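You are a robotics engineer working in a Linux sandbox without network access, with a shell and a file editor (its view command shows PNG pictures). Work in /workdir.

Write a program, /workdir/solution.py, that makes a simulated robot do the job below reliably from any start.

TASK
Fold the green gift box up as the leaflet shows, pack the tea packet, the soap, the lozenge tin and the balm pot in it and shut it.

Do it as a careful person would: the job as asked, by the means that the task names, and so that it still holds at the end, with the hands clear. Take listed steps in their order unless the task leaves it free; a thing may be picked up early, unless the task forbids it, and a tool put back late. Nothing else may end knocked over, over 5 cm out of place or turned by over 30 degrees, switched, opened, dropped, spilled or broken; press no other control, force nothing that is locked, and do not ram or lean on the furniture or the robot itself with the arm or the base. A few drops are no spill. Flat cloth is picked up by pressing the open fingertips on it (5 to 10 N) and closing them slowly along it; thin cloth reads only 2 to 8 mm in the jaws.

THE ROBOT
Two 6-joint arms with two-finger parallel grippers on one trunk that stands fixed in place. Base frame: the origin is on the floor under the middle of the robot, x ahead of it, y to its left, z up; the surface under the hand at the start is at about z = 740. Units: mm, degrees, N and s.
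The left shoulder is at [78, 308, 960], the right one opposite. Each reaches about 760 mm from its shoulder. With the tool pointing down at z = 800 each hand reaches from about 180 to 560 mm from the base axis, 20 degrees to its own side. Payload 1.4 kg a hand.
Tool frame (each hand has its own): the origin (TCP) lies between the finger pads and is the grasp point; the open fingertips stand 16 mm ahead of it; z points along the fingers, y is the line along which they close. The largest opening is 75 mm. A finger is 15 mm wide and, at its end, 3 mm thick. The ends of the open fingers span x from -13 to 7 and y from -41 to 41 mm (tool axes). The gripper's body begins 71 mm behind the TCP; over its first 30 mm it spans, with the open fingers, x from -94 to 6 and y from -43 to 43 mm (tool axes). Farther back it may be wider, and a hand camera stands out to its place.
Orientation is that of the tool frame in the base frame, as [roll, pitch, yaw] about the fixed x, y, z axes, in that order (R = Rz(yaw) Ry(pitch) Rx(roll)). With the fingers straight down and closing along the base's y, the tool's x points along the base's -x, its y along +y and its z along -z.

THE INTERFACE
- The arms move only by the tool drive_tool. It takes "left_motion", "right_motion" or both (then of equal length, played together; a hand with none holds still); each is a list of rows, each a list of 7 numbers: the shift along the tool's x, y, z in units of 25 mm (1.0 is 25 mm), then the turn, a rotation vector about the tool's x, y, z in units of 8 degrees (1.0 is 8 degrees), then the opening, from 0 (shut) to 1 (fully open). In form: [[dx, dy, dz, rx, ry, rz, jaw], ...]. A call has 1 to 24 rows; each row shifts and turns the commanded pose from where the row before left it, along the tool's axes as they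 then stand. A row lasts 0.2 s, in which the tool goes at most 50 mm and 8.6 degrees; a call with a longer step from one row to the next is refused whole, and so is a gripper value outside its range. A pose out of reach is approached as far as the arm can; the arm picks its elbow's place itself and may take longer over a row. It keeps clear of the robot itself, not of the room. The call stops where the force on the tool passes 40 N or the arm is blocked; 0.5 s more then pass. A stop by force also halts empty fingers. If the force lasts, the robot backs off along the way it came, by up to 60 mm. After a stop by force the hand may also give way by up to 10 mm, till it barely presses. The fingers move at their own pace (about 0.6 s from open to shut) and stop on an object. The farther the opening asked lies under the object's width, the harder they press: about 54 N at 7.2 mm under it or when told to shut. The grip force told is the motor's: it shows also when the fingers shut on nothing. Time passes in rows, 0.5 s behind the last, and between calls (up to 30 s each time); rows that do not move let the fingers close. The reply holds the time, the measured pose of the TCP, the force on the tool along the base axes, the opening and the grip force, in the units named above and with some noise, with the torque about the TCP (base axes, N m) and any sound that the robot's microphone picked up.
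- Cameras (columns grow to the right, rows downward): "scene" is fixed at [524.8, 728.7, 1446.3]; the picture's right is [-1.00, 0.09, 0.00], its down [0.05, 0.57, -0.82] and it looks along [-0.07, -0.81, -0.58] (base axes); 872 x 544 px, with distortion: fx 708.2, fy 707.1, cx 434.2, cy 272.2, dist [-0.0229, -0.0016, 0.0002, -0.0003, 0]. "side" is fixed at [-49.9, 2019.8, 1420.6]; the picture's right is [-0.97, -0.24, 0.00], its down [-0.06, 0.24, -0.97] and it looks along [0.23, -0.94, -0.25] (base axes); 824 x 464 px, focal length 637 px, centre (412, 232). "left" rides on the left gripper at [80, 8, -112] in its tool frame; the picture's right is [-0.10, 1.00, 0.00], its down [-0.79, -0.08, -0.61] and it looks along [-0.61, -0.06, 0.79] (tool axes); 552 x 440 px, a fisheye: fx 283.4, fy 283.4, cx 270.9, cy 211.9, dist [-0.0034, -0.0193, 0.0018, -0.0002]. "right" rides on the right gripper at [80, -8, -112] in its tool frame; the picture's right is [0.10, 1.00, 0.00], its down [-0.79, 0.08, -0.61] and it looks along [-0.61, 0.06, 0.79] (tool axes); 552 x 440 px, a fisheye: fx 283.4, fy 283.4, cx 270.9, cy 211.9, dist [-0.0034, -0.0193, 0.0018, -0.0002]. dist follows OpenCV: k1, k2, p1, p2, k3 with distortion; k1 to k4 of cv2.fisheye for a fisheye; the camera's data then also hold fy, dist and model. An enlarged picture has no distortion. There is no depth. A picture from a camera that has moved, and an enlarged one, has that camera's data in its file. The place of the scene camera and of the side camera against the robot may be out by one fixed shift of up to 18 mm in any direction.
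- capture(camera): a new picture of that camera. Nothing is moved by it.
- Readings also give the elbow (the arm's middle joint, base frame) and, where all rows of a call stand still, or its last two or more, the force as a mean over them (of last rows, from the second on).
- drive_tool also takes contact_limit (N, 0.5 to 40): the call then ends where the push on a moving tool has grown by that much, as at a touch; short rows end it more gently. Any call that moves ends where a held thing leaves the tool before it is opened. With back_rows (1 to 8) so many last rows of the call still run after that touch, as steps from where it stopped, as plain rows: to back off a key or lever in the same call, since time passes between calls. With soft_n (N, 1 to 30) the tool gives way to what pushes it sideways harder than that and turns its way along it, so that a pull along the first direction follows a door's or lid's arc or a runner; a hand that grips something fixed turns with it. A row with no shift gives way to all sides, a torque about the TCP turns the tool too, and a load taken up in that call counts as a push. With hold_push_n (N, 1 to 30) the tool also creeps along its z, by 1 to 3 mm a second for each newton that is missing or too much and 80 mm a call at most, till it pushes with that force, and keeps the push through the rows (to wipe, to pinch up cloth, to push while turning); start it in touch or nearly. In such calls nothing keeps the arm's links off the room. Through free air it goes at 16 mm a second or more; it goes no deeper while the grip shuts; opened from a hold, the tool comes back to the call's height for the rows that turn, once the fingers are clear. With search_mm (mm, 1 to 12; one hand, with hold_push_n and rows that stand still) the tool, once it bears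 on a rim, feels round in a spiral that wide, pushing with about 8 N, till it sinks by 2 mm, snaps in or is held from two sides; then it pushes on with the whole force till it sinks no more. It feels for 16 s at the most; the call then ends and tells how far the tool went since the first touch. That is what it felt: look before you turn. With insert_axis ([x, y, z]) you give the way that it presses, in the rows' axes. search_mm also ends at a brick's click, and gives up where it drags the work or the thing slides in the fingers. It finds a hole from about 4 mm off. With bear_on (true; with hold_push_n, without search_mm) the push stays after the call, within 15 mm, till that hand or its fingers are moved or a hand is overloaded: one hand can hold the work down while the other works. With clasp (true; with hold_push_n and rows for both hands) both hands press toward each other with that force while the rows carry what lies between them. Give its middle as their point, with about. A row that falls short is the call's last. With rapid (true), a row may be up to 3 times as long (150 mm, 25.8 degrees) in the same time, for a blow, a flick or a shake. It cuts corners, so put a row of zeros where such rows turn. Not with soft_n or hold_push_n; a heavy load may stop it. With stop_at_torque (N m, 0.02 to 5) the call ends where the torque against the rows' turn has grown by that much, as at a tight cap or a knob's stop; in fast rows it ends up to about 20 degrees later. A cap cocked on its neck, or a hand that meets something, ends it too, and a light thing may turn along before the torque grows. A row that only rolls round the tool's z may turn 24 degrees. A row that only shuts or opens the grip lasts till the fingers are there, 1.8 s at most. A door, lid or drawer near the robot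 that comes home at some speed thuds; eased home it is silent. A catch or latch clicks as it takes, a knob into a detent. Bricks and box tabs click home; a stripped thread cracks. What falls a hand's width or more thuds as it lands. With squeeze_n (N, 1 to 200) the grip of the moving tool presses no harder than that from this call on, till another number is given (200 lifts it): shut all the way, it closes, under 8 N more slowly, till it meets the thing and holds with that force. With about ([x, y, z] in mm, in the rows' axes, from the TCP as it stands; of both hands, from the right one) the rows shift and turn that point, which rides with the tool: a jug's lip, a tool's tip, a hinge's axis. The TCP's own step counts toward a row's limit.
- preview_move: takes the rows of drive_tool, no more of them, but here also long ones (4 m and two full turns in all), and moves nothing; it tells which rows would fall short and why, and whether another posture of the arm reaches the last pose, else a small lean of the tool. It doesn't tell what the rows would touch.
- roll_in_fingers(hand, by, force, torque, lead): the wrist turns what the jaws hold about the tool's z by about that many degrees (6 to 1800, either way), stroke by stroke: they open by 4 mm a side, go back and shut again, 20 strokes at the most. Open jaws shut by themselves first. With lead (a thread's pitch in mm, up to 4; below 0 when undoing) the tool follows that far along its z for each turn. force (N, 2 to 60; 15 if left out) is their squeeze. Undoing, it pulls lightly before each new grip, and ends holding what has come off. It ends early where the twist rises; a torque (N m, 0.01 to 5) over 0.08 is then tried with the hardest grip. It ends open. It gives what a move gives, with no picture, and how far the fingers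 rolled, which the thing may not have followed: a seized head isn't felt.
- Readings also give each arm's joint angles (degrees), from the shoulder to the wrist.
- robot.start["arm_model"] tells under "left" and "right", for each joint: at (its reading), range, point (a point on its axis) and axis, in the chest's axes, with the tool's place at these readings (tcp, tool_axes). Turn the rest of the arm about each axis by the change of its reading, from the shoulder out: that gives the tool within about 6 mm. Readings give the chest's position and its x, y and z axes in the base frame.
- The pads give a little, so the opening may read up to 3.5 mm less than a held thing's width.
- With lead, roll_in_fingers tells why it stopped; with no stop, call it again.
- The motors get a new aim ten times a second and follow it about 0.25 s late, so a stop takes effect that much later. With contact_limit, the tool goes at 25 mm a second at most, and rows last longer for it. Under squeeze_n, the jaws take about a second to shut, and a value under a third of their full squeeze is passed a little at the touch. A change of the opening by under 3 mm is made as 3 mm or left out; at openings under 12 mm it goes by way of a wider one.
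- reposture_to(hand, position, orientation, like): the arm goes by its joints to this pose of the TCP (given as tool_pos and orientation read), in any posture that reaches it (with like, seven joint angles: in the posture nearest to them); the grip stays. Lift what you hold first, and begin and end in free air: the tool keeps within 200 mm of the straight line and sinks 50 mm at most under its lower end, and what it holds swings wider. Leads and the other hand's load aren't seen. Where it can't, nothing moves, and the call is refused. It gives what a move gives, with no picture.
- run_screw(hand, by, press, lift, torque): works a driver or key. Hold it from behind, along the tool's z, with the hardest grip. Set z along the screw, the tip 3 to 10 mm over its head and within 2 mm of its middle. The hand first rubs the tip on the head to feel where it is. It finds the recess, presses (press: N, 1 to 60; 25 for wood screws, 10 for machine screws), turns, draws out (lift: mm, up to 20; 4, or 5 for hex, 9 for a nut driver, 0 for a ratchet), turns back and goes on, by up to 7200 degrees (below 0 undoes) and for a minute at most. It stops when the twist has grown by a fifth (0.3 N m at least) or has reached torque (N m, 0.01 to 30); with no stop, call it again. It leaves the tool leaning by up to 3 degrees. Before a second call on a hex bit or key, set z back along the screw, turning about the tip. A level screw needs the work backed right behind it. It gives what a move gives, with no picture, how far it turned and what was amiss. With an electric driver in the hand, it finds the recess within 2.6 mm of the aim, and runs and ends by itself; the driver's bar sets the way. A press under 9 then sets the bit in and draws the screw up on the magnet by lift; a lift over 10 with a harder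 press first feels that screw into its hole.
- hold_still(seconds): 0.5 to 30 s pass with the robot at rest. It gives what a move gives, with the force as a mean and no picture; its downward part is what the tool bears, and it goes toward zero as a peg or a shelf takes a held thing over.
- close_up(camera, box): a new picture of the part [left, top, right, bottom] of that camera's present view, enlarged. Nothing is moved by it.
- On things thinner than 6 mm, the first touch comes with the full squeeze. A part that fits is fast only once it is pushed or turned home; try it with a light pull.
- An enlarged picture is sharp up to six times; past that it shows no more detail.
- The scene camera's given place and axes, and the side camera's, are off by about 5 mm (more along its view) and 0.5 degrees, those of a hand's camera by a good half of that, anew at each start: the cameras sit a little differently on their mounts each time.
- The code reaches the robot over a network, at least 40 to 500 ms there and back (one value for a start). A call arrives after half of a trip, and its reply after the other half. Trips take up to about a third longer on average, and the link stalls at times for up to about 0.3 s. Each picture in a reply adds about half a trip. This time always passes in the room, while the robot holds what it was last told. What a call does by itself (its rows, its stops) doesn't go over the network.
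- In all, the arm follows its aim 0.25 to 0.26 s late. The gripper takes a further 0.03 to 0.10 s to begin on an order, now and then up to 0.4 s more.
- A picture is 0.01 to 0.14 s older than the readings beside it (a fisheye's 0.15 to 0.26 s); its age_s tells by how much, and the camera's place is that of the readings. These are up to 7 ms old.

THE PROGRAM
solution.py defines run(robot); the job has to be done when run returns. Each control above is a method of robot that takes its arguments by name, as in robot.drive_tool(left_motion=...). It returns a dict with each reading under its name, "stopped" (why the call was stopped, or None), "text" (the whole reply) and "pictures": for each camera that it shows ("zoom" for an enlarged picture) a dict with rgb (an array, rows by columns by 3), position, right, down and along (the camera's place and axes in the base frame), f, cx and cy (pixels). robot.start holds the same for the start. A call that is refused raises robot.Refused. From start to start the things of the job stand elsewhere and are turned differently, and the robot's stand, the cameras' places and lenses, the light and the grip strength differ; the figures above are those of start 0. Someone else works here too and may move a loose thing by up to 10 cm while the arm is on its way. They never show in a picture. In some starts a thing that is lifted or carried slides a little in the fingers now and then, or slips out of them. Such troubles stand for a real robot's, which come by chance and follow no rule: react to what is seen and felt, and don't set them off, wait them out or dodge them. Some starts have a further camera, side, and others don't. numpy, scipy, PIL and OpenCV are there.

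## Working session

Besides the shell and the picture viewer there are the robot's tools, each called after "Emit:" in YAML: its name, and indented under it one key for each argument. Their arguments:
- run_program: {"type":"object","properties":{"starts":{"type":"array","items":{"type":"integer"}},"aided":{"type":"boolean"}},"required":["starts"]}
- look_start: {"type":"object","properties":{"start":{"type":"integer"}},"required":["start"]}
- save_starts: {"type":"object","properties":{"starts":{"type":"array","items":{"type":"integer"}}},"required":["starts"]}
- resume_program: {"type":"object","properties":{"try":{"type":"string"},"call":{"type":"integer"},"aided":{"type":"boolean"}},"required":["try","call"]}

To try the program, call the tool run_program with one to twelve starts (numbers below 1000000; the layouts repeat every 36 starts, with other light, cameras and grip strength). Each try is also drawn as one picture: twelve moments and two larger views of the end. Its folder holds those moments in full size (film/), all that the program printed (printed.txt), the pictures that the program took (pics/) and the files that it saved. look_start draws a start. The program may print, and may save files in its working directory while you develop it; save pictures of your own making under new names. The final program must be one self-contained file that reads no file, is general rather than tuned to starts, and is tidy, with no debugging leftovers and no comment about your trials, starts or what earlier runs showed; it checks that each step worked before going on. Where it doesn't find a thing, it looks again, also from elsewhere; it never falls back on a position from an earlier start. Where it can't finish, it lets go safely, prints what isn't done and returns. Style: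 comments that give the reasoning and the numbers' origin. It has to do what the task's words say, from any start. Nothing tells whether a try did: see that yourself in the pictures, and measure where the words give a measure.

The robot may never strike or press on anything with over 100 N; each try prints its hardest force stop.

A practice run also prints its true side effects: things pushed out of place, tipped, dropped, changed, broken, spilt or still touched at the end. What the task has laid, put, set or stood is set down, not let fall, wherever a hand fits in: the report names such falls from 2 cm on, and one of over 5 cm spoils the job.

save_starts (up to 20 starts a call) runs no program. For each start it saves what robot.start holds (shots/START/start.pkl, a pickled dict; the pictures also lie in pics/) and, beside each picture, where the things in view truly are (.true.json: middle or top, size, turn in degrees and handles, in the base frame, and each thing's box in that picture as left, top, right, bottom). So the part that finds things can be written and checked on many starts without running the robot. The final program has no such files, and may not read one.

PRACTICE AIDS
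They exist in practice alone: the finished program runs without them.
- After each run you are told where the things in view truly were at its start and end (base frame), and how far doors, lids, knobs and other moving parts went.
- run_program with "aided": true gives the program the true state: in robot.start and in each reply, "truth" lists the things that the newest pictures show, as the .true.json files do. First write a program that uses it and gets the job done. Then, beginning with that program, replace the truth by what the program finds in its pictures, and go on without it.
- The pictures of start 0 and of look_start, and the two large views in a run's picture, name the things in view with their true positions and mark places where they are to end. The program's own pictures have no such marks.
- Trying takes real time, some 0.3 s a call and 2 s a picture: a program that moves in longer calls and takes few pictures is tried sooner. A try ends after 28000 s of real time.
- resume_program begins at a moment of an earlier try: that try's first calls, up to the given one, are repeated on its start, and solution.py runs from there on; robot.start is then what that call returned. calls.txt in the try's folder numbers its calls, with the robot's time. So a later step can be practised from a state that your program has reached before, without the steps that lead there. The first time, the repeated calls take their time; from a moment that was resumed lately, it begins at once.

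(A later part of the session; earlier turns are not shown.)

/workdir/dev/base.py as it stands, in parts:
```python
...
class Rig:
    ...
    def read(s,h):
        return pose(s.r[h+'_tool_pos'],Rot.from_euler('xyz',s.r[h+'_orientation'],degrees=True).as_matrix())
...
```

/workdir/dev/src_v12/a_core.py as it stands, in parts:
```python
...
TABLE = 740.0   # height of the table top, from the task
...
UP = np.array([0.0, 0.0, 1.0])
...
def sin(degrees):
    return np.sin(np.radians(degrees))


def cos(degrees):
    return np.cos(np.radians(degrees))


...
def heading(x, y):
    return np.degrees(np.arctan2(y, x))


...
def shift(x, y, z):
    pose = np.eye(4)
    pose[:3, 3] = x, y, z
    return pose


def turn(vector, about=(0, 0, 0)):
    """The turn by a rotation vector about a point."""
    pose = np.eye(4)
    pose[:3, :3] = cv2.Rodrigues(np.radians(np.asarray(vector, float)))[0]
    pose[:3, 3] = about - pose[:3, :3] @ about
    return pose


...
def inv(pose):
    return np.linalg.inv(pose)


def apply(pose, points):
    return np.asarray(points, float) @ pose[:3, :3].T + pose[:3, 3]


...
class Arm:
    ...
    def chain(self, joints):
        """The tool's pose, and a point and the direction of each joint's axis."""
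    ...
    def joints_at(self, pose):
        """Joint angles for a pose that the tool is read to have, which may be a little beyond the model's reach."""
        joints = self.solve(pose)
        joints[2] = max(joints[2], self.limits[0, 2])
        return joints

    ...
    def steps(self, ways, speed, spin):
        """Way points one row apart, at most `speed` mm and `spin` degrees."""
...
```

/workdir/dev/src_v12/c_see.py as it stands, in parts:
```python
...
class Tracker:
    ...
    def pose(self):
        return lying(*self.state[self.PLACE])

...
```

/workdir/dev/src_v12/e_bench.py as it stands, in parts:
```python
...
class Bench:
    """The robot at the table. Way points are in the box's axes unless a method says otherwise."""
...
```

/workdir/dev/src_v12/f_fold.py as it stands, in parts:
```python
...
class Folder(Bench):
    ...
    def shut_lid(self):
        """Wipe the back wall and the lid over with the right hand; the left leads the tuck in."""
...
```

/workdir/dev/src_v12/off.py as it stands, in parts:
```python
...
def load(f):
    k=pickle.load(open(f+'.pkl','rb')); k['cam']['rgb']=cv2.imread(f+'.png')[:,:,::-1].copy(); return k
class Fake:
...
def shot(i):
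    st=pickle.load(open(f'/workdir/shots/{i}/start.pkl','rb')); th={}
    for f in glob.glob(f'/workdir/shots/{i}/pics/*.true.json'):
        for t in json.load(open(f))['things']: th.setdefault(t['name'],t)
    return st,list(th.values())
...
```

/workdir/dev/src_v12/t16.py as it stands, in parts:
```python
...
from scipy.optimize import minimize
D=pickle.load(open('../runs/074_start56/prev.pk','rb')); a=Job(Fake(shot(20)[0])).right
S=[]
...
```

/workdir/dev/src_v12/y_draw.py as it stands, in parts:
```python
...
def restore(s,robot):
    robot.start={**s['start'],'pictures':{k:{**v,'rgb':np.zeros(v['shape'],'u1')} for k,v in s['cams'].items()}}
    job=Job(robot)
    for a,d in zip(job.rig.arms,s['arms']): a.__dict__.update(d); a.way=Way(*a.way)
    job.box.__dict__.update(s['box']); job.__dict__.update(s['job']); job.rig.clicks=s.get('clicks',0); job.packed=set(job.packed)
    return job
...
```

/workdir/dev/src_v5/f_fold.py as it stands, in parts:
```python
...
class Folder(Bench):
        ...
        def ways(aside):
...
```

```bash
cd /workdir/src; cat g_job.py h_run.py; cat z_dev.py | cut -c1-220
```

```text
# --------------------------------------------------------------------------
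# Packing, and the whole job
# --------------------------------------------------------------------------

# A way to pack a thing: the hand and its tilt, which of the thing's
# axes the fingers close along, and the thing's turn in the box.
Grip = namedtuple("Grip", "arm tilt axis yaw")


def grip_way(good, grip):
    """The open hand about a thing, in the thing's axes, 4 mm above its foot."""
    closing = np.eye(3)[grip.axis]
    ahead = np.cross(closing, UP)
    return Way(hand(4 * UP - 5 * ahead, closing, down(ahead, grip.tilt)), good.size[grip.axis] + 18)


def packing_way(good, grip):
    """The hand about a thing at its place, in the box's axes."""
    # Things come to lie about 2.5 mm nearer to the robot than aimed, and
    # past a tilt of 30 degrees the fingers would come down on a wall.
    place = shift(*good.place, HALF) @ shift(-2.5, 0, 0) @ turn(UP * grip.yaw)
    return placed(place, grip_way(good, grip._replace(tilt=min(30, grip.tilt))))


def pick_turn(good, pose, grip):
    """The best way round to take a thing that lies at a pose, and the slack that leaves."""
    length, width, _ = good.size
    feet = np.array([pose @ turn(UP * yaw) for yaw in range(0, 360, 180 if length > width else 15)])
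    arm, way = grip.arm, grip_way(good, grip)
    slack = np.minimum(arm.slack(feet @ way.pose), arm.slack(feet @ lifted(way, 40).pose))
    best = (np.minimum(slack, 25) - np.abs(arm.posture(feet @ way.pose)[:, 5]) / 20).argmax()
    return feet[best], slack[best]


class Job(Folder):
    def packing_plans(self, good):
        """The grips with which a thing can be taken, and what putting it in then needs."""
        grips = [Grip(arm, tilt, axis, yaw) for axis in (1, 0) if good.size[axis] + 18 <= WIDE
                 for tilt in (15, 22, 8, 30, 37) for arm in (self.right, self.left) for yaw in (0, 180)]
        # Held by its ends a thing leaves the fingers little room in the box, and taken
        # at the largest tilt it goes in askew: these are only for the sake of reach.
        slacks = [min(pick_turn(good, self.lying[good.name], grip)[1], (8 if grip.axis else 0) - 6 * (grip.tilt > 30))
                  for grip in grips]
        return {grip: {grip.arm: [lifted(packing_way(good, grip), height) for height in (0, 90)]}
                for grip, slack in zip(grips, slacks) if slack == max(slacks)}

    def see_good(self, good, arm, near, reach):
        """A thing's pose from a hand's picture and the scene camera's, or None."""
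        around = near + np.array(corners(*[(-reach - 40, reach + 40)] * 2, [0]))
        pictures = self.box.capture(arm), self.box.close_up(around)
        return find_good([self.box.mask_walls(picture, near + 10 * UP) for picture in pictures], good, near, reach)

    def inspect(self, good, grip):
        """Look at a thing from right above, in case it has been moved; gives its pose."""
        # If anything goes wrong from here on, the thing has to be searched for.
        foot, _ = pick_turn(good, self.lying.pop(good.name), grip)
        self.go(grip.arm, lifted(placed(foot, grip_way(good, grip)._replace(jaw=WIDE)), 70))
        seen = self.see_good(good, grip.arm, foot[:3, 3], 30)
        if seen is None:
            raise Setback(f"the {good.name} is not where it was")
        return seen

    def take(self, good, seen, grip):
        """Grip a thing, looking once more on the way down; gives its pose."""
        rig, arm, way, width = self.rig, grip.arm, grip_way(good, grip), good.size[grip.axis]
        foot, slack = pick_turn(good, seen, grip)
        if slack < -15:   # the elbow's margin is used up
            self.lying[good.name] = seen
            raise Setback(f"the {good.name} lies out of this hand's reach")
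        height = 30
        if np.abs(apply(inv(self.box.pose), foot[:3, 3])[:2]).max() < 130:   # in the box or right beside it
            height, way = WALL + 10, way._replace(jaw=width + 12)
        wide = lifted(placed(foot, way._replace(jaw=WIDE)), height)
        rig.move(arm, *rig.route(arm, wide, wide.pose[2, 3] + 5), speed=15)
        rig.settle(arm)
        # The hand's own picture alone, since only that shares the hand's errors.
        picture = self.box.mask_walls(self.box.capture(arm), foot[:3, 3] + 10 * UP)
        foot, share = fit_depth(picture, good, foot)
        if share < 0.3:
            raise Setback(f"the {good.name} is not between the fingers")
        rig.move(arm, placed(foot, lifted(way, height)), placed(foot, lifted(way, 24)), speed=12)
        rig.settle(arm)
        rig.move(arm, placed(foot, way), speed=6)
        if (arm.pose - arm.way.pose)[2, 3] > 9:
            raise Setback(f"a finger has landed on something beside the {good.name}")
        rig.move(arm, placed(foot, way._replace(jaw=0)), squeeze_n=good.squeeze)
        if not width - 6 < arm.width < width + 4:
            raise Setback(f"the fingers missed the {good.name}")
        return foot

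    def bring(self, arm, way):
        """Carry a held thing to above a way point of the base frame, well clear of the walls."""
        height = TABLE + WALL + 50
        self.rig.move(arm, *self.rig.route(arm, lifted(way, height - apply(way.pose, TIP)[2]), height + TIP[2]),
                      speed=30, holding=True)

    def set_down(self, arm, way, width):
        """Lower a held thing until it bears, at a way point of the base frame, and let go."""
        rig = self.rig
        rig.settle(arm, holding=True)
        rig.move(arm, lifted(way, 24), speed=14, holding=True)
        rig.settle(arm, holding=True)
        rig.move(arm, way, way._replace(force=-2 * UP), speed=6, holding=True)
        # The fingers open only 4 mm a side, to stay clear of the walls and the other goods.
        free = Way(arm.pose, width + 9)
        rig.move(arm, free, free, free, lifted(free, WALL), speed=15)
        rig.move(arm, lifted(free._replace(jaw=WIDE), 90))

    def transfer(self, good, seen, grip):
        """Take a thing and set it down at its place in the box; gives its new pose, or None."""
        box, arm, width = self.box, grip.arm, good.size[grip.axis]
        taken = placed(self.take(good, seen, grip), grip_way(good, grip)._replace(jaw=0))
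        inside = packing_way(good, grip)._replace(jaw=0)
        try:
            self.bring(arm, placed(box.pose, inside))
            if not self.glance(arm):
                raise Setback("the box is not where it was")
            self.bring(arm, placed(box.pose, inside))
            self.set_down(arm, placed(box.pose, inside), width)
        except Setback:
            if arm.jaw == 0 and arm.width > width - 6:   # still held: never let it fall
                self.bring(arm, taken)
                self.set_down(arm, taken, width)
            raise
        box.expect_place(doubt=3)
        self.look(arm)
        return self.see_good(good, arm, self.at(*good.place, HALF), 30)

    def pack(self, good, leeway):
        """Put a thing in the box, and note it as packed once it is seen to lie right."""
        if good.name not in self.lying:
            self.locate(good)
        waiting = [good] + [other for other in GOODS if other is not good and other.name in self.lying]
        grip = self.arrange(*map(self.packing_plans, waiting))
        self.park(self.other(grip.arm))
        seen = self.inspect(good, grip)
        if not fits_place(good, inv(self.box.pose) @ seen, leeway):
            seen = self.transfer(good, seen, grip)
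        if seen is not None:
            if fits_place(good, inv(self.box.pose) @ seen, leeway):
                self.packed.add(good.name)
            else:
                self.lying[good.name] = seen

    def raise_flap(self, fold, least, tilt, hold):
        """Bring a side or a wing to stand by itself at `least` degrees."""
        def action():
            if self.box.angle(fold) < 50:
                self.pinch(fold, 135)
            else:
                self.flatten(fold, tilt, hold)

        self.achieve(lambda: self.box.angle(fold) >= least, action, 12)

    def lift_flap(self, fold, least):
        """Bring a flap to `least` degrees and not far beyond."""
        self.achieve(lambda: self.flap(fold)[1] >= least,
                     lambda: self.pinch(fold, 2 * max(least + 3, self.flap(fold)[1] + 10)), 12)

    def pair(self, flap):
        """A pair of flaps, the right one first unless the trunk is in the way of that."""
        # Once the far flap stands, the blank can go farther off.
        return [f"right {flap}", f"left {flap}"][::1 if self.at(*PANELS[f"right {flap}"].hinge)[0] > 260 else -1]

    def fold_sides(self):
        # The flat ears keep a side from being laid over any farther than gives 85 degrees.
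        for fold in self.pair("side"):
            self.raise_flap(fold, 79, 24, 8)

    def fold_ears(self, ends=("front", "back")):
        # A front ear has to end in the slit of the double wall; a back ear that
        # stands out would jam the back wall.
        for end in ends:
            least, hold, release = (76, 2, 92) if end == "front" else (84, 12, 106)
            for fold in (f"right {end} ear", f"left {end} ear"):
                self.achieve(lambda: self.box.angle(fold) >= least, lambda: self.fold_ear(fold, hold, release), 5)

    def fold_front(self):
        box = self.box
        if box.locked:
            return
        if box.angle("front") < 10:
            self.lift_flap("inner", 50)
            self.achieve(lambda: box.angle("top") >= 40 and self.flap("inner")[1] >= 88, self.crease_top, 4)
        self.lift_flap("front", 38)
        self.achieve(lambda: box.angle("front") > 80 and self.rig.clicks >= 2, self.roll_front, 6)
        for fold, angle in TRAY.items():
            box.expect(fold, angle, 0.3)
        box.locked.update(TRAY)

    def fold_lid_flaps(self):
        # The wings have to lean in to miss the sides. The tuck is left springy:
        # pressing on the front wall from inside, it is what keeps the lid shut.
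        for _ in range(2):   # once more for what the hand has brushed
            for fold in self.pair("wing"):
                self.raise_flap(fold, 90, 4, 1)
            self.lift_flap("tuck", 50)
        self.fold_ears(["back"])
        self.achieve(lambda: self.box.angle("back") >= 24, self.crease_back, 3)

    def pack_goods(self):
        for good in GOODS:
            leeways = iter(range(7))   # the margins of safety are given up before the job is
            self.achieve(lambda: good.name in self.packed, lambda: self.pack(good, next(leeways)), 7)

    def shut(self):
        # Let go, the lid only stays level where the tuck holds it.
        self.achieve(lambda: self.box.angle("back") + self.box.angle("lid") > 174, self.shut_lid, 4)
        for arm in self.rig.arms:
            self.park(arm)

    def steps(self):
        return [("find the blank and the goods", self.survey),
                ("fold the sides up", self.fold_sides),
                ("fold the ears in", self.fold_ears),
                ("fold the front wall and lock its tabs", self.fold_front),
                ("fold the lid's flaps", self.fold_lid_flaps),
                ("pack the goods", self.pack_goods),
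                ("shut the box", self.shut)]


def fits_place(good, pose, leeway):
    """Whether a thing (box's axes) lies on the base, clear of the lid's flaps and of the things still to come."""
    outline = apply(pose, good_outline(good)[0])[:, :2]
    # Each of those needs 3 mm all round, and 8 mm for the fingers before and behind its middle.
    zones = [(later.place, half) for later in GOODS[GOODS.index(good) + 1:]
             for half in (np.divide(later.size[:2], 2) + 3, (22, later.size[1] / 2 + 8))]
    return (pose[2, 3] < 12 and (np.abs(outline) - leeway < (73, 62)).all()
            and all((np.abs(outline - place) + leeway > half).any(1).all() for place, half in zones))



def run(robot):
    job = Job(robot)
    steps = job.steps()
    for index, (_, step) in enumerate(steps):
        try:
            step()
        except (Trouble, robot.Refused) as trouble:
            with suppress(Trouble, robot.Refused):
                job.withdraw()
            print(f"Stopped because {trouble}. Not done: {'; '.join(what for what, _ in steps[index:])}.")
            return
    print("The box is folded, packed and shut.")
import pickle,base64,zlib,traceback,time
np.set_printoptions(precision=1,suppress=True,linewidth=200)
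LOG=open('log.txt','w')
def log(*a): print(*a,file=LOG); LOG.flush()
class Proxy:
    def __init__(s,robot,n=0): s.robot=robot; s.start=robot.start; s.truth=robot.start.get('truth'); s.n=n; s.t=0; s.stops=''
    def __getattr__(s,name):
        if name=='Refused': return s.robot.Refused
        def call(**kw):
            s.n+=1; r=getattr(s.robot,name)(**kw); s.truth=r.get('truth',s.truth); s.t=r.get('t',s.t)
            if name=='drive_tool':
                odd=[l[:250] for l in r['text'].split('\n') if not l.startswith(('t:','left_','right_','chest','left joints','right joints','stops so far'))]
                if odd: log(s.n,' NOTE',*[re.sub(r' \(the readings.*|out of reach, approached as far as the arm can: |\(1 is at the shoulder\)|the force on the tool passed its limit','',o) for o in odd],*(['J',*np.int32(
            return r
        return call
def fmt(a): return ' '.join(f'{SHORT[f]}:{v:.0f}' for f,v in a.items() if abs(v)>1.5)
LAST={}
def changed(a):
    d={f:v for f,v in a.items() if abs(v-LAST.get(f,0))>1.4}; LAST.update(d); return ' '.join(f'{SHORT[f]}:{v:.0f}' for f,v in d.items())
def truth_text():
    t=JOB.rig.robot.truth
    if not t: return ''
    b=true_box(t); tl=[x['tilt'] for x in t if x['name']=='green gift box']
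    return '| '+(' '.join(f'{v:.0f}' for v in b)+(f' tilt{tl[0]}' if tl[0]>1 else '') if b is not None else '')+' '+changed(true_angles(t))+tab(true_angles(t))
def tab(t):
    a,b,c=(t.get(k,0) for k in('front','top','inner'))
    return ' TAB %.1f %.2f'%(-75.6-48.4*cos(a)-6*cos(a+b)-49.4*cos(a+b+c),48.4*sin(a)+6*sin(a+b)+49.4*sin(a+b+c)) if a+b+c>250 and not JOB.box.locked else ''
def snapshot(name,pts=None):
    p=JOB.box.close_up(JOB.box.outline() if pts is None else pts); cv2.imwrite(f's{JOB.rig.robot.n:04d}_{name.split()[0]}.jpg',np.uint8(p.rgb[:,:,::-1]))
def note(tag,snap=False,arm=None):
    arms=arm if isinstance(arm,tuple) else (arm or JOB.right,)
    if snap and SNAPS: snapshot(tag,apply(arms[0].pose,TIP)+np.array(corners((-70,70),(-70,70),(-10,70))))
    elif TRUTH: JOB.rig.robot.close_up(camera='scene',box=near_box(apply(arms[0].pose,TIP)))
    out=[]
    for a in arms:
        tip=abs(a.way.at[2]-16)<.1; at=pad(np.sign(round(a.way.at[1],1)),a.width) if tip else TIP; B=inv(JOB.box.pose); i=lambda v:','.join(f'{x:.0f}' for x in v)
        out.append(f'{a.name[0]}[{i(apply(B@a.pose,at))}] lag[{i(apply(B@a.way.pose,a.way.at if tip else TIP)-apply(B@a.pose,at))}] F[{i(B[:3,:3]@a.force)}] w{a.width:.0f}/{a.grip:.0f} e{a.joints[2]:.0f}')
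    log(JOB.rig.robot.n,tag,*out,truth_text())
SNAPS=True; TRUTH=False
def near_box(p):
    w=Picture(JOB.rig.robot.start['pictures']['scene']); JOB.box.place_cameras(w); u,v=w.pixels(p); return [int(u-50),int(v-40),int(u+50),int(v+40)]
def dump(job):
    r=job.rig.robot; job.rig.robot=None; s=dict(n=r.n,start={k:v for k,v in r.start.items() if k not in('pictures','truth')},clicks=job.rig.clicks,
        cams={k:{**{a:b for a,b in v.items() if a!='rgb'},'shape':v['rgb'].shape} for k,v in r.start['pictures'].items()},
        arms=[a.__dict__|{'way':tuple(a.way)} for a in job.rig.arms],box={k:v for k,v in job.box.__dict__.items() if k not in('rig','latest')},
        job={k:v for k,v in job.__dict__.items() if k not in('rig','left','right','box')}); job.rig.robot=r
    return pickle.dumps(s)
def pack_pictures(pictures): return [({k:v for k,v in p.data.items() if k!='rgb'},cv2.imencode('.jpg',np.uint8(p.rgb),[cv2.IMWRITE_JPEG_QUALITY,96,cv2.IMWRITE_JPEG_SAMPLING_FACTOR,cv2.IMWRITE_JPEG_SAMPLING_FACTOR_444])[1
_learn=Tracker.learn
def learn(self,pictures):
    st=dump(JOB); s0=self.state.copy(); ok=_learn(self,pictures); r=JOB.rig.robot
    pickle.dump((st,pack_pictures(pictures),r.truth),open(f'k{r.n:04d}.pk','wb'))
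    err=''
    if r.truth:
        b=true_box(r.truth); ta=true_angles(r.truth); d={f:self.angle(f)-v for f,v in ta.items() if abs(self.angle(f)-v)>(10 if f in('top','inner') else 4.5)}
        if d: err+=' ERR '+fmt(d)
        if b is not None and (np.hypot(*(self.state[:2]-b[:2]))>18 or abs(wrap(self.state[2]-b[2]))>3): err+=f' PLACE {b}'
    log(r.n,' look',''.join(p.arm.name[0] if p.arm else 's' for p in pictures),'' if ok else 'FAILED','%d/%d'%self.agreement,' '.join(f'{v:.0f}' for v in self.state[:3]%[1e9,-1e9,360]),err,'#',fmt({f:self.angle(f) for f 
    return ok
Tracker.learn=learn
_find_good=find_good
def find_good(pictures,good,centre,reach,*a):
    p=_find_good(pictures,good,centre,reach,*a); r=JOB.rig.robot; t={t['name']:t for t in r.truth or []}.get(good.name); e=''
    pickle.dump((dump(JOB),pack_pictures(pictures),r.truth,good.name,centre,reach),open(f'g{r.n:04d}{good.name[0]}.pk','wb'))
    if t and p is not None:
        d=p[:2,3]-t['centre'][:2]; y=wrap(heading(*p[:2,0])-t['yaw'],180)*(good.size[0]>50); e=f'{d} {y:.0f}'+' ERR'*int(np.hypot(*d)>16 or abs(y)>8)
    log(r.n,' look',good.name,reach,SHARES,'FAILED' if p is None else e); return p
def traced(cls,name):
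    f=getattr(cls,name)
    def g(self,*a):
        n=self.rig.robot.n; open(f'ck_{n}.pk','wb').write(dump(JOB)); tag=name+''.join(' '+(SHORT.get(x,x) if isinstance(x,str) else x.name if isinstance(x,Good) else '%d,%d,%d'%(*x[:2,3],heading(*x[:2,0])%360)) for x in
        try: r=f(self,*a)
        except Trouble as e: log(n,tag,'!!',str(e)[:45]); raise
        log(n,tag,truth_text() or '~ '+changed({f:self.box.angle(f) for f in FOLDS})); return r
    setattr(cls,name,g)
for _n in 'slide carry pinch flatten fold_ear crease_top roll_front press_tabs crease_back shut_lid pack'.split(): traced(Job,_n)
def run(robot):
    global JOB,print
    import builtins; _p=builtins.print; print=lambda *a,**k: _p(*a,**k) if k else None
    if CHECK:
        s=pickle.loads(zlib.decompress(base64.b64decode(CHECK))); JOB=restore(s,Proxy(robot,s['n']))
    else: JOB=Job(Proxy(robot))
    t0=time.time()
    try: script(JOB)
    except Trouble as e: log('TROUBLE',e)
    except Exception: log(traceback.format_exc())
    log('end',JOB.rig.robot.n,JOB.rig.robot.t,'real',round(time.time()-t0))
VERBOSE=SPLIT=False; SNAP_AT=()
_play=Bench.play
def play(self,arm,*ways,**o):
    import sys
    f=sys._getframe(1); tag=f'{f.f_code.co_name[:5]}{f.f_lineno-f.f_code.co_firstlineno}'
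    for part in ([[w] for w in ways] if SPLIT and tag in SPLIT else [ways]):
        _play(self,arm,*part,**o)
        if VERBOSE is True or VERBOSE and tag in VERBOSE: note(tag,tag in SNAP_AT,arm)
Bench.play=play
```

```bash
cd /workdir/src; grep -E "leant|touch|struck|brush" ../runs/0[6-8]*/log.txt | sed 's/..\/runs\///; s/\/log.txt//' | cut -c1-130; grep -lE "leant" ../runs/082*/printed.txt; ls ../runs/086_start68/film; sed -n '795,816p' ../runs/086_start68/calls.txt | tr '\n' ';'; ls ../runs/086_start68/pics | tail -22 | tr '\n' ' '
```

```text
069_start54:614  NOTE right hand row 5 (row 5: the arm would meet the other arm; short by 11.0 mm and 2.0 degrees) the left forear
069_start54:615  NOTE right hand row 1 (row 1: the arm would meet the other arm; short by 17.0 mm and 6.0 degrees) the left forear
069_start54:617  NOTE the left forearm leant on something, up to 17 N
069_start54:618  NOTE left hand row 1 (row 1: the arm would meet the other arm; short by 47.0 mm and 0.0 degrees) the left forearm
069_start54:619  NOTE the left forearm leant on something, up to 5 N
069_start54:620  NOTE right hand row 5 (row 5: the arm would meet the other arm; short by 6.0 mm and 1.0 degrees) the left forearm
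069_start54:621  NOTE right hand row 1 (row 1: the arm would meet the other arm; short by 25.0 mm and 8.0 degrees) the left forear
069_start54:622  NOTE left hand row 3 (row 3: the arm would meet the robot's body; short by 21.0 mm and 0.0 degrees) the left fore
069_start54:623  NOTE the left forearm leant on something, up to 16 N
069_start54:624  NOTE left hand row 1 (row 1: the arm would meet the other arm; short by 46.0 mm and 0.0 degrees) the left forearm
069_start54:625  NOTE the left forearm leant on something, up to 5 N
069_start54:626  NOTE right hand row 5 (row 5: the arm would meet the other arm; short by 9.0 mm and 2.0 degrees) the left forearm
069_start54:627  NOTE right hand row 1 (row 1: the arm would meet the other arm; short by 23.0 mm and 7.0 degrees) the left forear
069_start54:629  NOTE the left forearm leant on something, up to 17 N
069_start54:630  NOTE left hand row 1 (row 1: the arm would meet the other arm; short by 48.0 mm and 0.0 degrees) the left forearm
069_start54:631  NOTE the left forearm leant on something, up to 6 N
069_start54:632  NOTE right hand row 5 (row 5: the arm would meet the other arm; short by 10.0 mm and 2.0 degrees) the left forear
085_start68:775  NOTE the right forearm leant on something, up to 28 N stopped in row 19 (right hand): the arm was blocked (forear
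085_start68:783  NOTE the right forearm leant on something, up to 23 N stopped in row 12 (right hand): the arm was blocked; the co
085_start68:791  NOTE the right forearm leant on something, up to 7 N
085_start68:792  NOTE the right forearm leant on something, up to 7 N
085_start68:793  NOTE the right forearm leant on something, up to 5 N
086_start104:781  NOTE the right forearm leant on something, up to 27 N stopped in row 21 (right hand): the arm was blocked; the c
086_start140:788  NOTE the right forearm leant on something, up to 6 N
086_start68:799  NOTE the right forearm leant on something, up to 33 N stopped in row 19 (right hand): the arm was blocked; the co
086_start68:807  NOTE the right forearm leant on something, up to 69 N stopped in row 14 (right hand): the arm was blocked; the co
086_start68:814  NOTE the right forearm leant on something, up to 18 N stopped in row 14 (right hand): the arm was blocked; the co
00_0s.png
01_40s.png
02_77s.png
03_137s.png
04_191s.png
05_302s.png
06_425s.png
07_630s.png
08_738s.png
09_911s.png
10_1065s.png
11_1267s.png
795 1165.5 s drive_tool;796 1167.3 s drive_tool;797 1167.3 s capture;798 1167.5 s close_up;799 1173.0 s drive_tool;800 1174.2 s drive_tool;801 1176.0 s drive_tool;802 1177.0 s drive_tool;803 1179.3 s drive_tool;804 1182.1 s drive_tool;805 1182.2 s capture;806 1182.3 s close_up;807 1187.3 s drive_tool;808 1188.5 s drive_tool;809 1190.2 s drive_tool;810 1192.6 s drive_tool;811 1195.4 s drive_tool;812 1195.5 s capture;813 1195.6 s close_up;814 1200.6 s drive_tool;815 1201.8 s drive_tool;816 1203.8 s drive_tool;855_right.json 855_right.png 856_zoom.json 856_zoom.png 864_right.json 864_right.png 865_zoom.json 865_zoom.png 871_right.json 871_right.png 872_zoom.json 872_zoom.png 878_right.json 878_right.png 879_zoom.json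 879_zoom.png 889_left.json 889_left.png 915_right.json 915_right.png 916_zoom.json 916_zoom.png 
```

View /workdir/runs/086_start68/film.png

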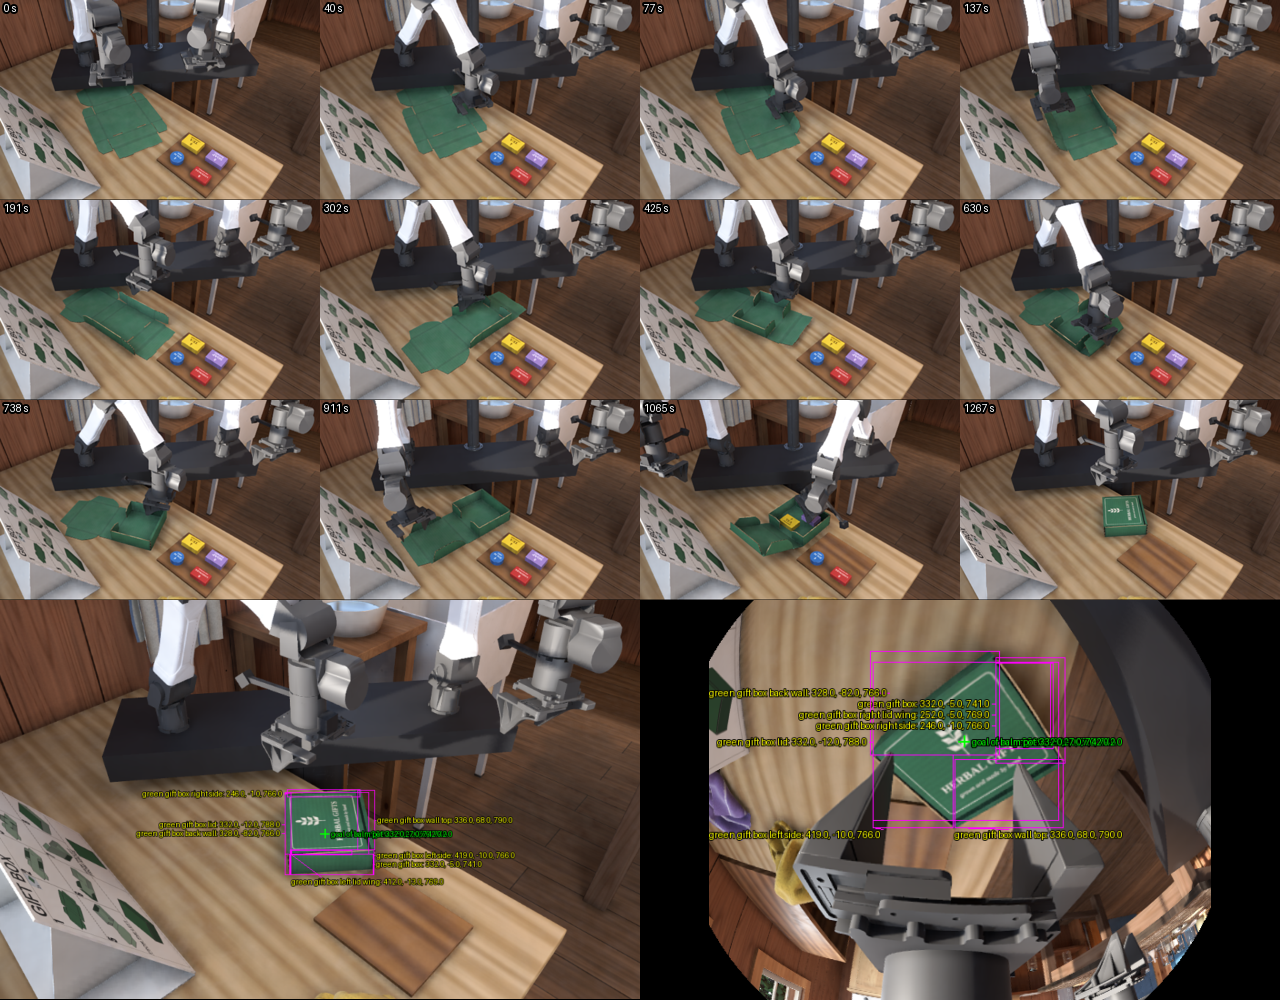

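```bash
cd /workdir/src; cat off.py | cut -c1-260; cat t21.py | cut -c1-260; sed -n '/^def find_room/,$p' d_goods.py; grep -h -A12 -i '"name": "leaflet' ../shots/32/pics/*scene.true.json | tr -d ' \n' | cut -c1-600
```

```text
import glob,pickle,os,sys,time,json
for _f in sorted(glob.glob('/workdir/src/[a-y]_*.py')): exec(compile(open(_f).read(),_f,'exec'))
np.set_printoptions(precision=1,suppress=True,linewidth=200)
def load(f):
    k=pickle.load(open(f+'.pkl','rb')); k['cam']['rgb']=cv2.imread(f+'.png')[:,:,::-1].copy(); return k
class Fake:
    def __init__(s,start): s.start=start
def shot(i):
    st=pickle.load(open(f'/workdir/shots/{i}/start.pkl','rb')); th={}
    for f in glob.glob(f'/workdir/shots/{i}/pics/*.true.json'):
        for t in json.load(open(f))['things']: th.setdefault(t['name'],t)
    return st,list(th.values())
def mosaic(ims,cols=3,W=1700):
    w=W//cols; ims=[cv2.resize(i,(w,int(w*i.shape[0]/i.shape[1])),interpolation=cv2.INTER_AREA) for i in ims]; H=max(i.shape[0] for i in ims)
    ims=[np.pad(i,((0,H-i.shape[0]),(0,0),(0,0))) for i in ims]
    while len(ims)%cols: ims.append(ims[0]*0)
    cv2.imwrite('/tmp/a.png',np.vstack([np.hstack(ims[i:i+cols]) for i in range(0,len(ims),cols)]))
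def replay(run,n):
    d=pickle.load(open(glob.glob(f'/workdir/runs/{run.replace(".","_start")}/'+(f'k{int(n):04d}' if str(n).isdigit() else f'g{int(n[:-1]):04d}{n[-1]}')+'.pk')[0],'rb'))
    j=restore(pickle.loads(d[0]),Fake(None))
    return (j,[j.box.prepare({**p,'rgb':cv2.imdecode(e,1)},a and getattr(j,a)) for p,e,a in d[1]],*d[2:])
def plan_view(p):
    x,y=np.meshgrid(np.arange(50,850,2.5),np.arange(300,-700,-2.5)); return np.uint8(p.sample(p.rgb*(.4+.6*p.clear[...,None]).astype('f4'),p.pixels(np.stack([x,y,x*0+TABLE],-1))))[:,:,::-1].copy()
# plan-only walk through all steps on the saved starts
exec(open('off.py').read())
class Stop(Exception): pass
_arr=Bench.arrange
def arrange(self,*needs):
    t=time.time(); self.moved=''; k=_arr(self,*needs); s=self.slack(self.box.pose[None],needs[0][k])[0]
    raise Stop(f'{s:.0f}{self.moved}'+(f'{k[0].name[0]}{k[1]}.{k[2]}' if isinstance(k,tuple) else ''))
Bench.arrange=arrange
def mv(self,goal,*a): self.box.expect_place(goal); self.moved+='>(%d,%d,%d)'%tuple(self.box.state[:3]%[1e9,-1e9,360])
Bench.slide=Bench.carry=mv
for n in('park','view','look'): setattr(Bench,n,lambda *a,**k:None)
exec(os.environ.get('X',''))
for i in sys.argv[1:]:
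    d='/workdir/runs/'+i.replace('.','_start'); f=min(glob.glob(d+'/ck_*.pk'),key=lambda f:int(f.split('_')[-1][:-3])); j=restore(pickle.load(open(f,'rb')),Fake(None)); j.board=None; out=[]; t0=time.time()
    exec(os.environ.get('Y',''))
    def do(tag,f,*a,**ang):
        try: f(*a)
        except Stop as e: out.append(f'{tag}:{e}')
        for k,v in ang.items(): j.box.expect(k.replace('_',' '),v)
    for s in[p.split()[0] for p in j.pair('side')]: do(s[0]+'s',j.pinch,s+' side',135,**{s+'_side':60}); do('f',j.flatten,s+' side',24,1,**{s+'_side':84})
    for e in('right front','left front','right back','left back'): do('ear',j.fold_ear,e+' ear',1,90,**{e+' ear':88})
    do('inn',j.pinch,'inner',100,inner=45,top=10); do('top',j.crease_top,top=50); do('fro',j.pinch,'front',90,front=45); do('roll',j.roll_front,**TRAY); do('tab',j.press_tabs)
    for s in[p.split()[0] for p in j.pair('wing')]: do(s[0]+'w',j.pinch,s+' wing',135,**{s+'_wing':60}); do('f',j.flatten,s+' wing',4,1,**{s+'_wing':98})
    do('tuc',j.pinch,'tuck',110,tuck=55); do('tip',j.crease_back,back=32)
    for g in GOODS: do(g.name[0],j.pack,g,0); del j.lying[g.name]
    do('shut',j.shut_lid)
    print(i,[(round(heading(*l[:2])),round(l[3])) for l in (*j.rims,*j.bounds)],*[o for o in out if '>' in o or int(re.search(r':(-?\d+)',o)[1])<6 or o[1]==':' and o[0]!='f'],f'{time.time()-t0:.0f}s',flush=True)
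def find_room(pictures, blank, goods):
    """The free part of the table about the blank's corners and the goods' middles.

    Gives the lines at which the table ends, and those at which something stands on it.
    """
    def line(normal, points, beyond):
        return np.r_[normal, beyond - (points @ normal).min()]

    # The floor is darker than the table; a corner of the blank may hang over.
    both = np.vstack([blank, goods])
    edge = find_border(pictures, (0, 1, 0), both, range(-60, 61), np.arange(-60, 120, 3))
    edge = line(np.eye(3)[0], both, 0) if edge is None else edge
    # The leaflet stands about opposite, and is less red.
    leaflet = find_border(pictures, (1, 0, -1), blank, heading(*-edge[:2]) + np.arange(-25, 26), np.arange(9, 220, 3))
    leaflet = line(-edge[:3], both, 10) if leaflet is None else leaflet - (0, 0, 0, 5)
    # On the left the board ends 55 mm from a thing's middle; on the right the table is bare for 300 mm.
    left = np.cross(UP, edge[:3])
    return np.array([edge, line(left, blank, 280)]), np.array([leaflet, line(-left, goods[[(goods @ left).argmin()]], -55)])
```

```bash
cd /workdir/src; ls ../shots | tr '\n' ' '; cat > t27.py <<'E'
# path of the wrist against the leaflet in shut_lid
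exec(open('off.py').read())
run,ck=sys.argv[1].split('/')
j=restore(pickle.load(open('/workdir/runs/'+run.replace('.','_start')+f'/ck_{ck}.pk','rb')),Fake(None))
th=shot(int(run.split('.')[1])%36)[1]
L=[t for t in th if 'leaflet' in t['name']]; print([{k:v for k,v in t.items() if k!='box'} for t in L])
t=L[0]; P=shift(*t['centre'])@turn(UP*t['yaw'])
print('line',j.bounds[0],heading(*j.bounds[0][:2]),'centre at',j.bounds[0]@P[:,3])
class Stop(Exception): pass
def move(arm,*ways,**o):
    for w in arm.steps(ways,45,8)[::2]+[ways[-1]]:
        _,pts,ax=arm.chain(arm.joints_at(w.pose)); pl=j.bounds[0]*cos(27)+np.r_[UP,-TABLE]*sin(27)
        print(np.int32(w.pose[:3,3]),np.int32(arm.joints_at(w.pose)),'J4',np.int32(apply(inv(P),pts[3])),int(pl@np.r_[pts[3],1]),'cross',np.int32(apply(inv(P)@w.pose,arm.cross)),int(pl@np.r_[apply(w.pose,arm.cross),1]))
    raise Stop
j.rig.move=move; Bench.arrange=Bench.park=lambda *a:None
try: j.shut_lid()
except Stop: pass
print(j.right.links,j.right.cross)
E
python3 t27.py 086.68/806 | cut -c1-400
```

```text
0 1 10 11 12 13 14 15 16 17 18 19 2 20 21 22 23 24 25 26 27 28 29 3 30 31 32 33 34 35 4 5 6 7 8 9 []Traceback (most recent call last):
  File "/workdir/src/t27.py", line 7, in <module>
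    t=L[0]; P=shift(*t['centre'])@turn(UP*t['yaw'])
      ~^^^
IndexError: list index out of range
```

```bash
cd /workdir/src; python3 -c "
exec(open('off.py').read())
print([t['name'] for t in shot(32)[1] if 'gift box' not in t['name']])
for n in (798,806,813,820):
    try:
        d=pickle.load(open(f'/workdir/runs/086_start68/k{n:04d}.pk','rb')); print(n,[{k:v for k,v in t.items() if k!='box'} for t in d[2] if 'gift' not in t['name'] and t['name'].split()[0] not in('tea','soap','balm','lozenge','goods')])
    except Exception as e: print(e)
import json
for i in range(36):
    for t in shot(i)[1]:
        if 'leaf' in t['name'] or 'stand' in t['name']: print(i,{k:v for k,v in t.items() if k!='box'})
" | cut -c1-500 | head -20
```

```text
['tea packet', 'soap', 'lozenge tin', 'balm pot']
798 []
806 []
813 []
820 []
```

```bash
cd /workdir/src; sed -i "s/^t=L\[0\]; /t=dict(centre=(477,-427,740),yaw=-148); /" t27.py; python3 t27.py 086.68/806 | cut -c1-400
```

```text
[]
line [ -0.5   0.8   0.  519.4] 122.0 centre at -95.45552508846768
[308 -93 925] [37 20 93 65 84  0] J4 [ -71 -360  426] 430 cross [ -73 -361  352] 396
[ 310 -147  924] [ 22  12 104  59  73  -3] J4 [ -30 -277  420] 352 cross [ -34 -276  346] 318
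[ 312 -200  922] [  6   9 111  59  62  -8] J4 [  10 -196  406] 275 cross [  10 -196  332] 241
[ 313 -245  920] [ -7   4 119  54  54 -12] J4 [  72 -149  396] 228 cross [  70 -148  323] 193
[ 315 -290  919] [-22   4 123  51  45 -18] J4 [ 130 -108  381] 184 cross [ 129 -107  307] 149
[ 317 -334  917] [-36   8 124  50  35 -23] J4 [184 -69 360] 140 cross [185 -73 286] 110
[ 317 -334  852] [-36  17 131  34  35 -23] J4 [184 -69 294] 111 cross [185 -73 220] 81
[ 317 -334  819] [-36  23 132  26  35 -23] J4 [184 -69 262] 96 cross [185 -73 188] 66
(np.float64(263.9941476624056), np.float64(252.20963502610286), np.float64(73.98326842641859)) [ -44.     0.  -166.3]
```

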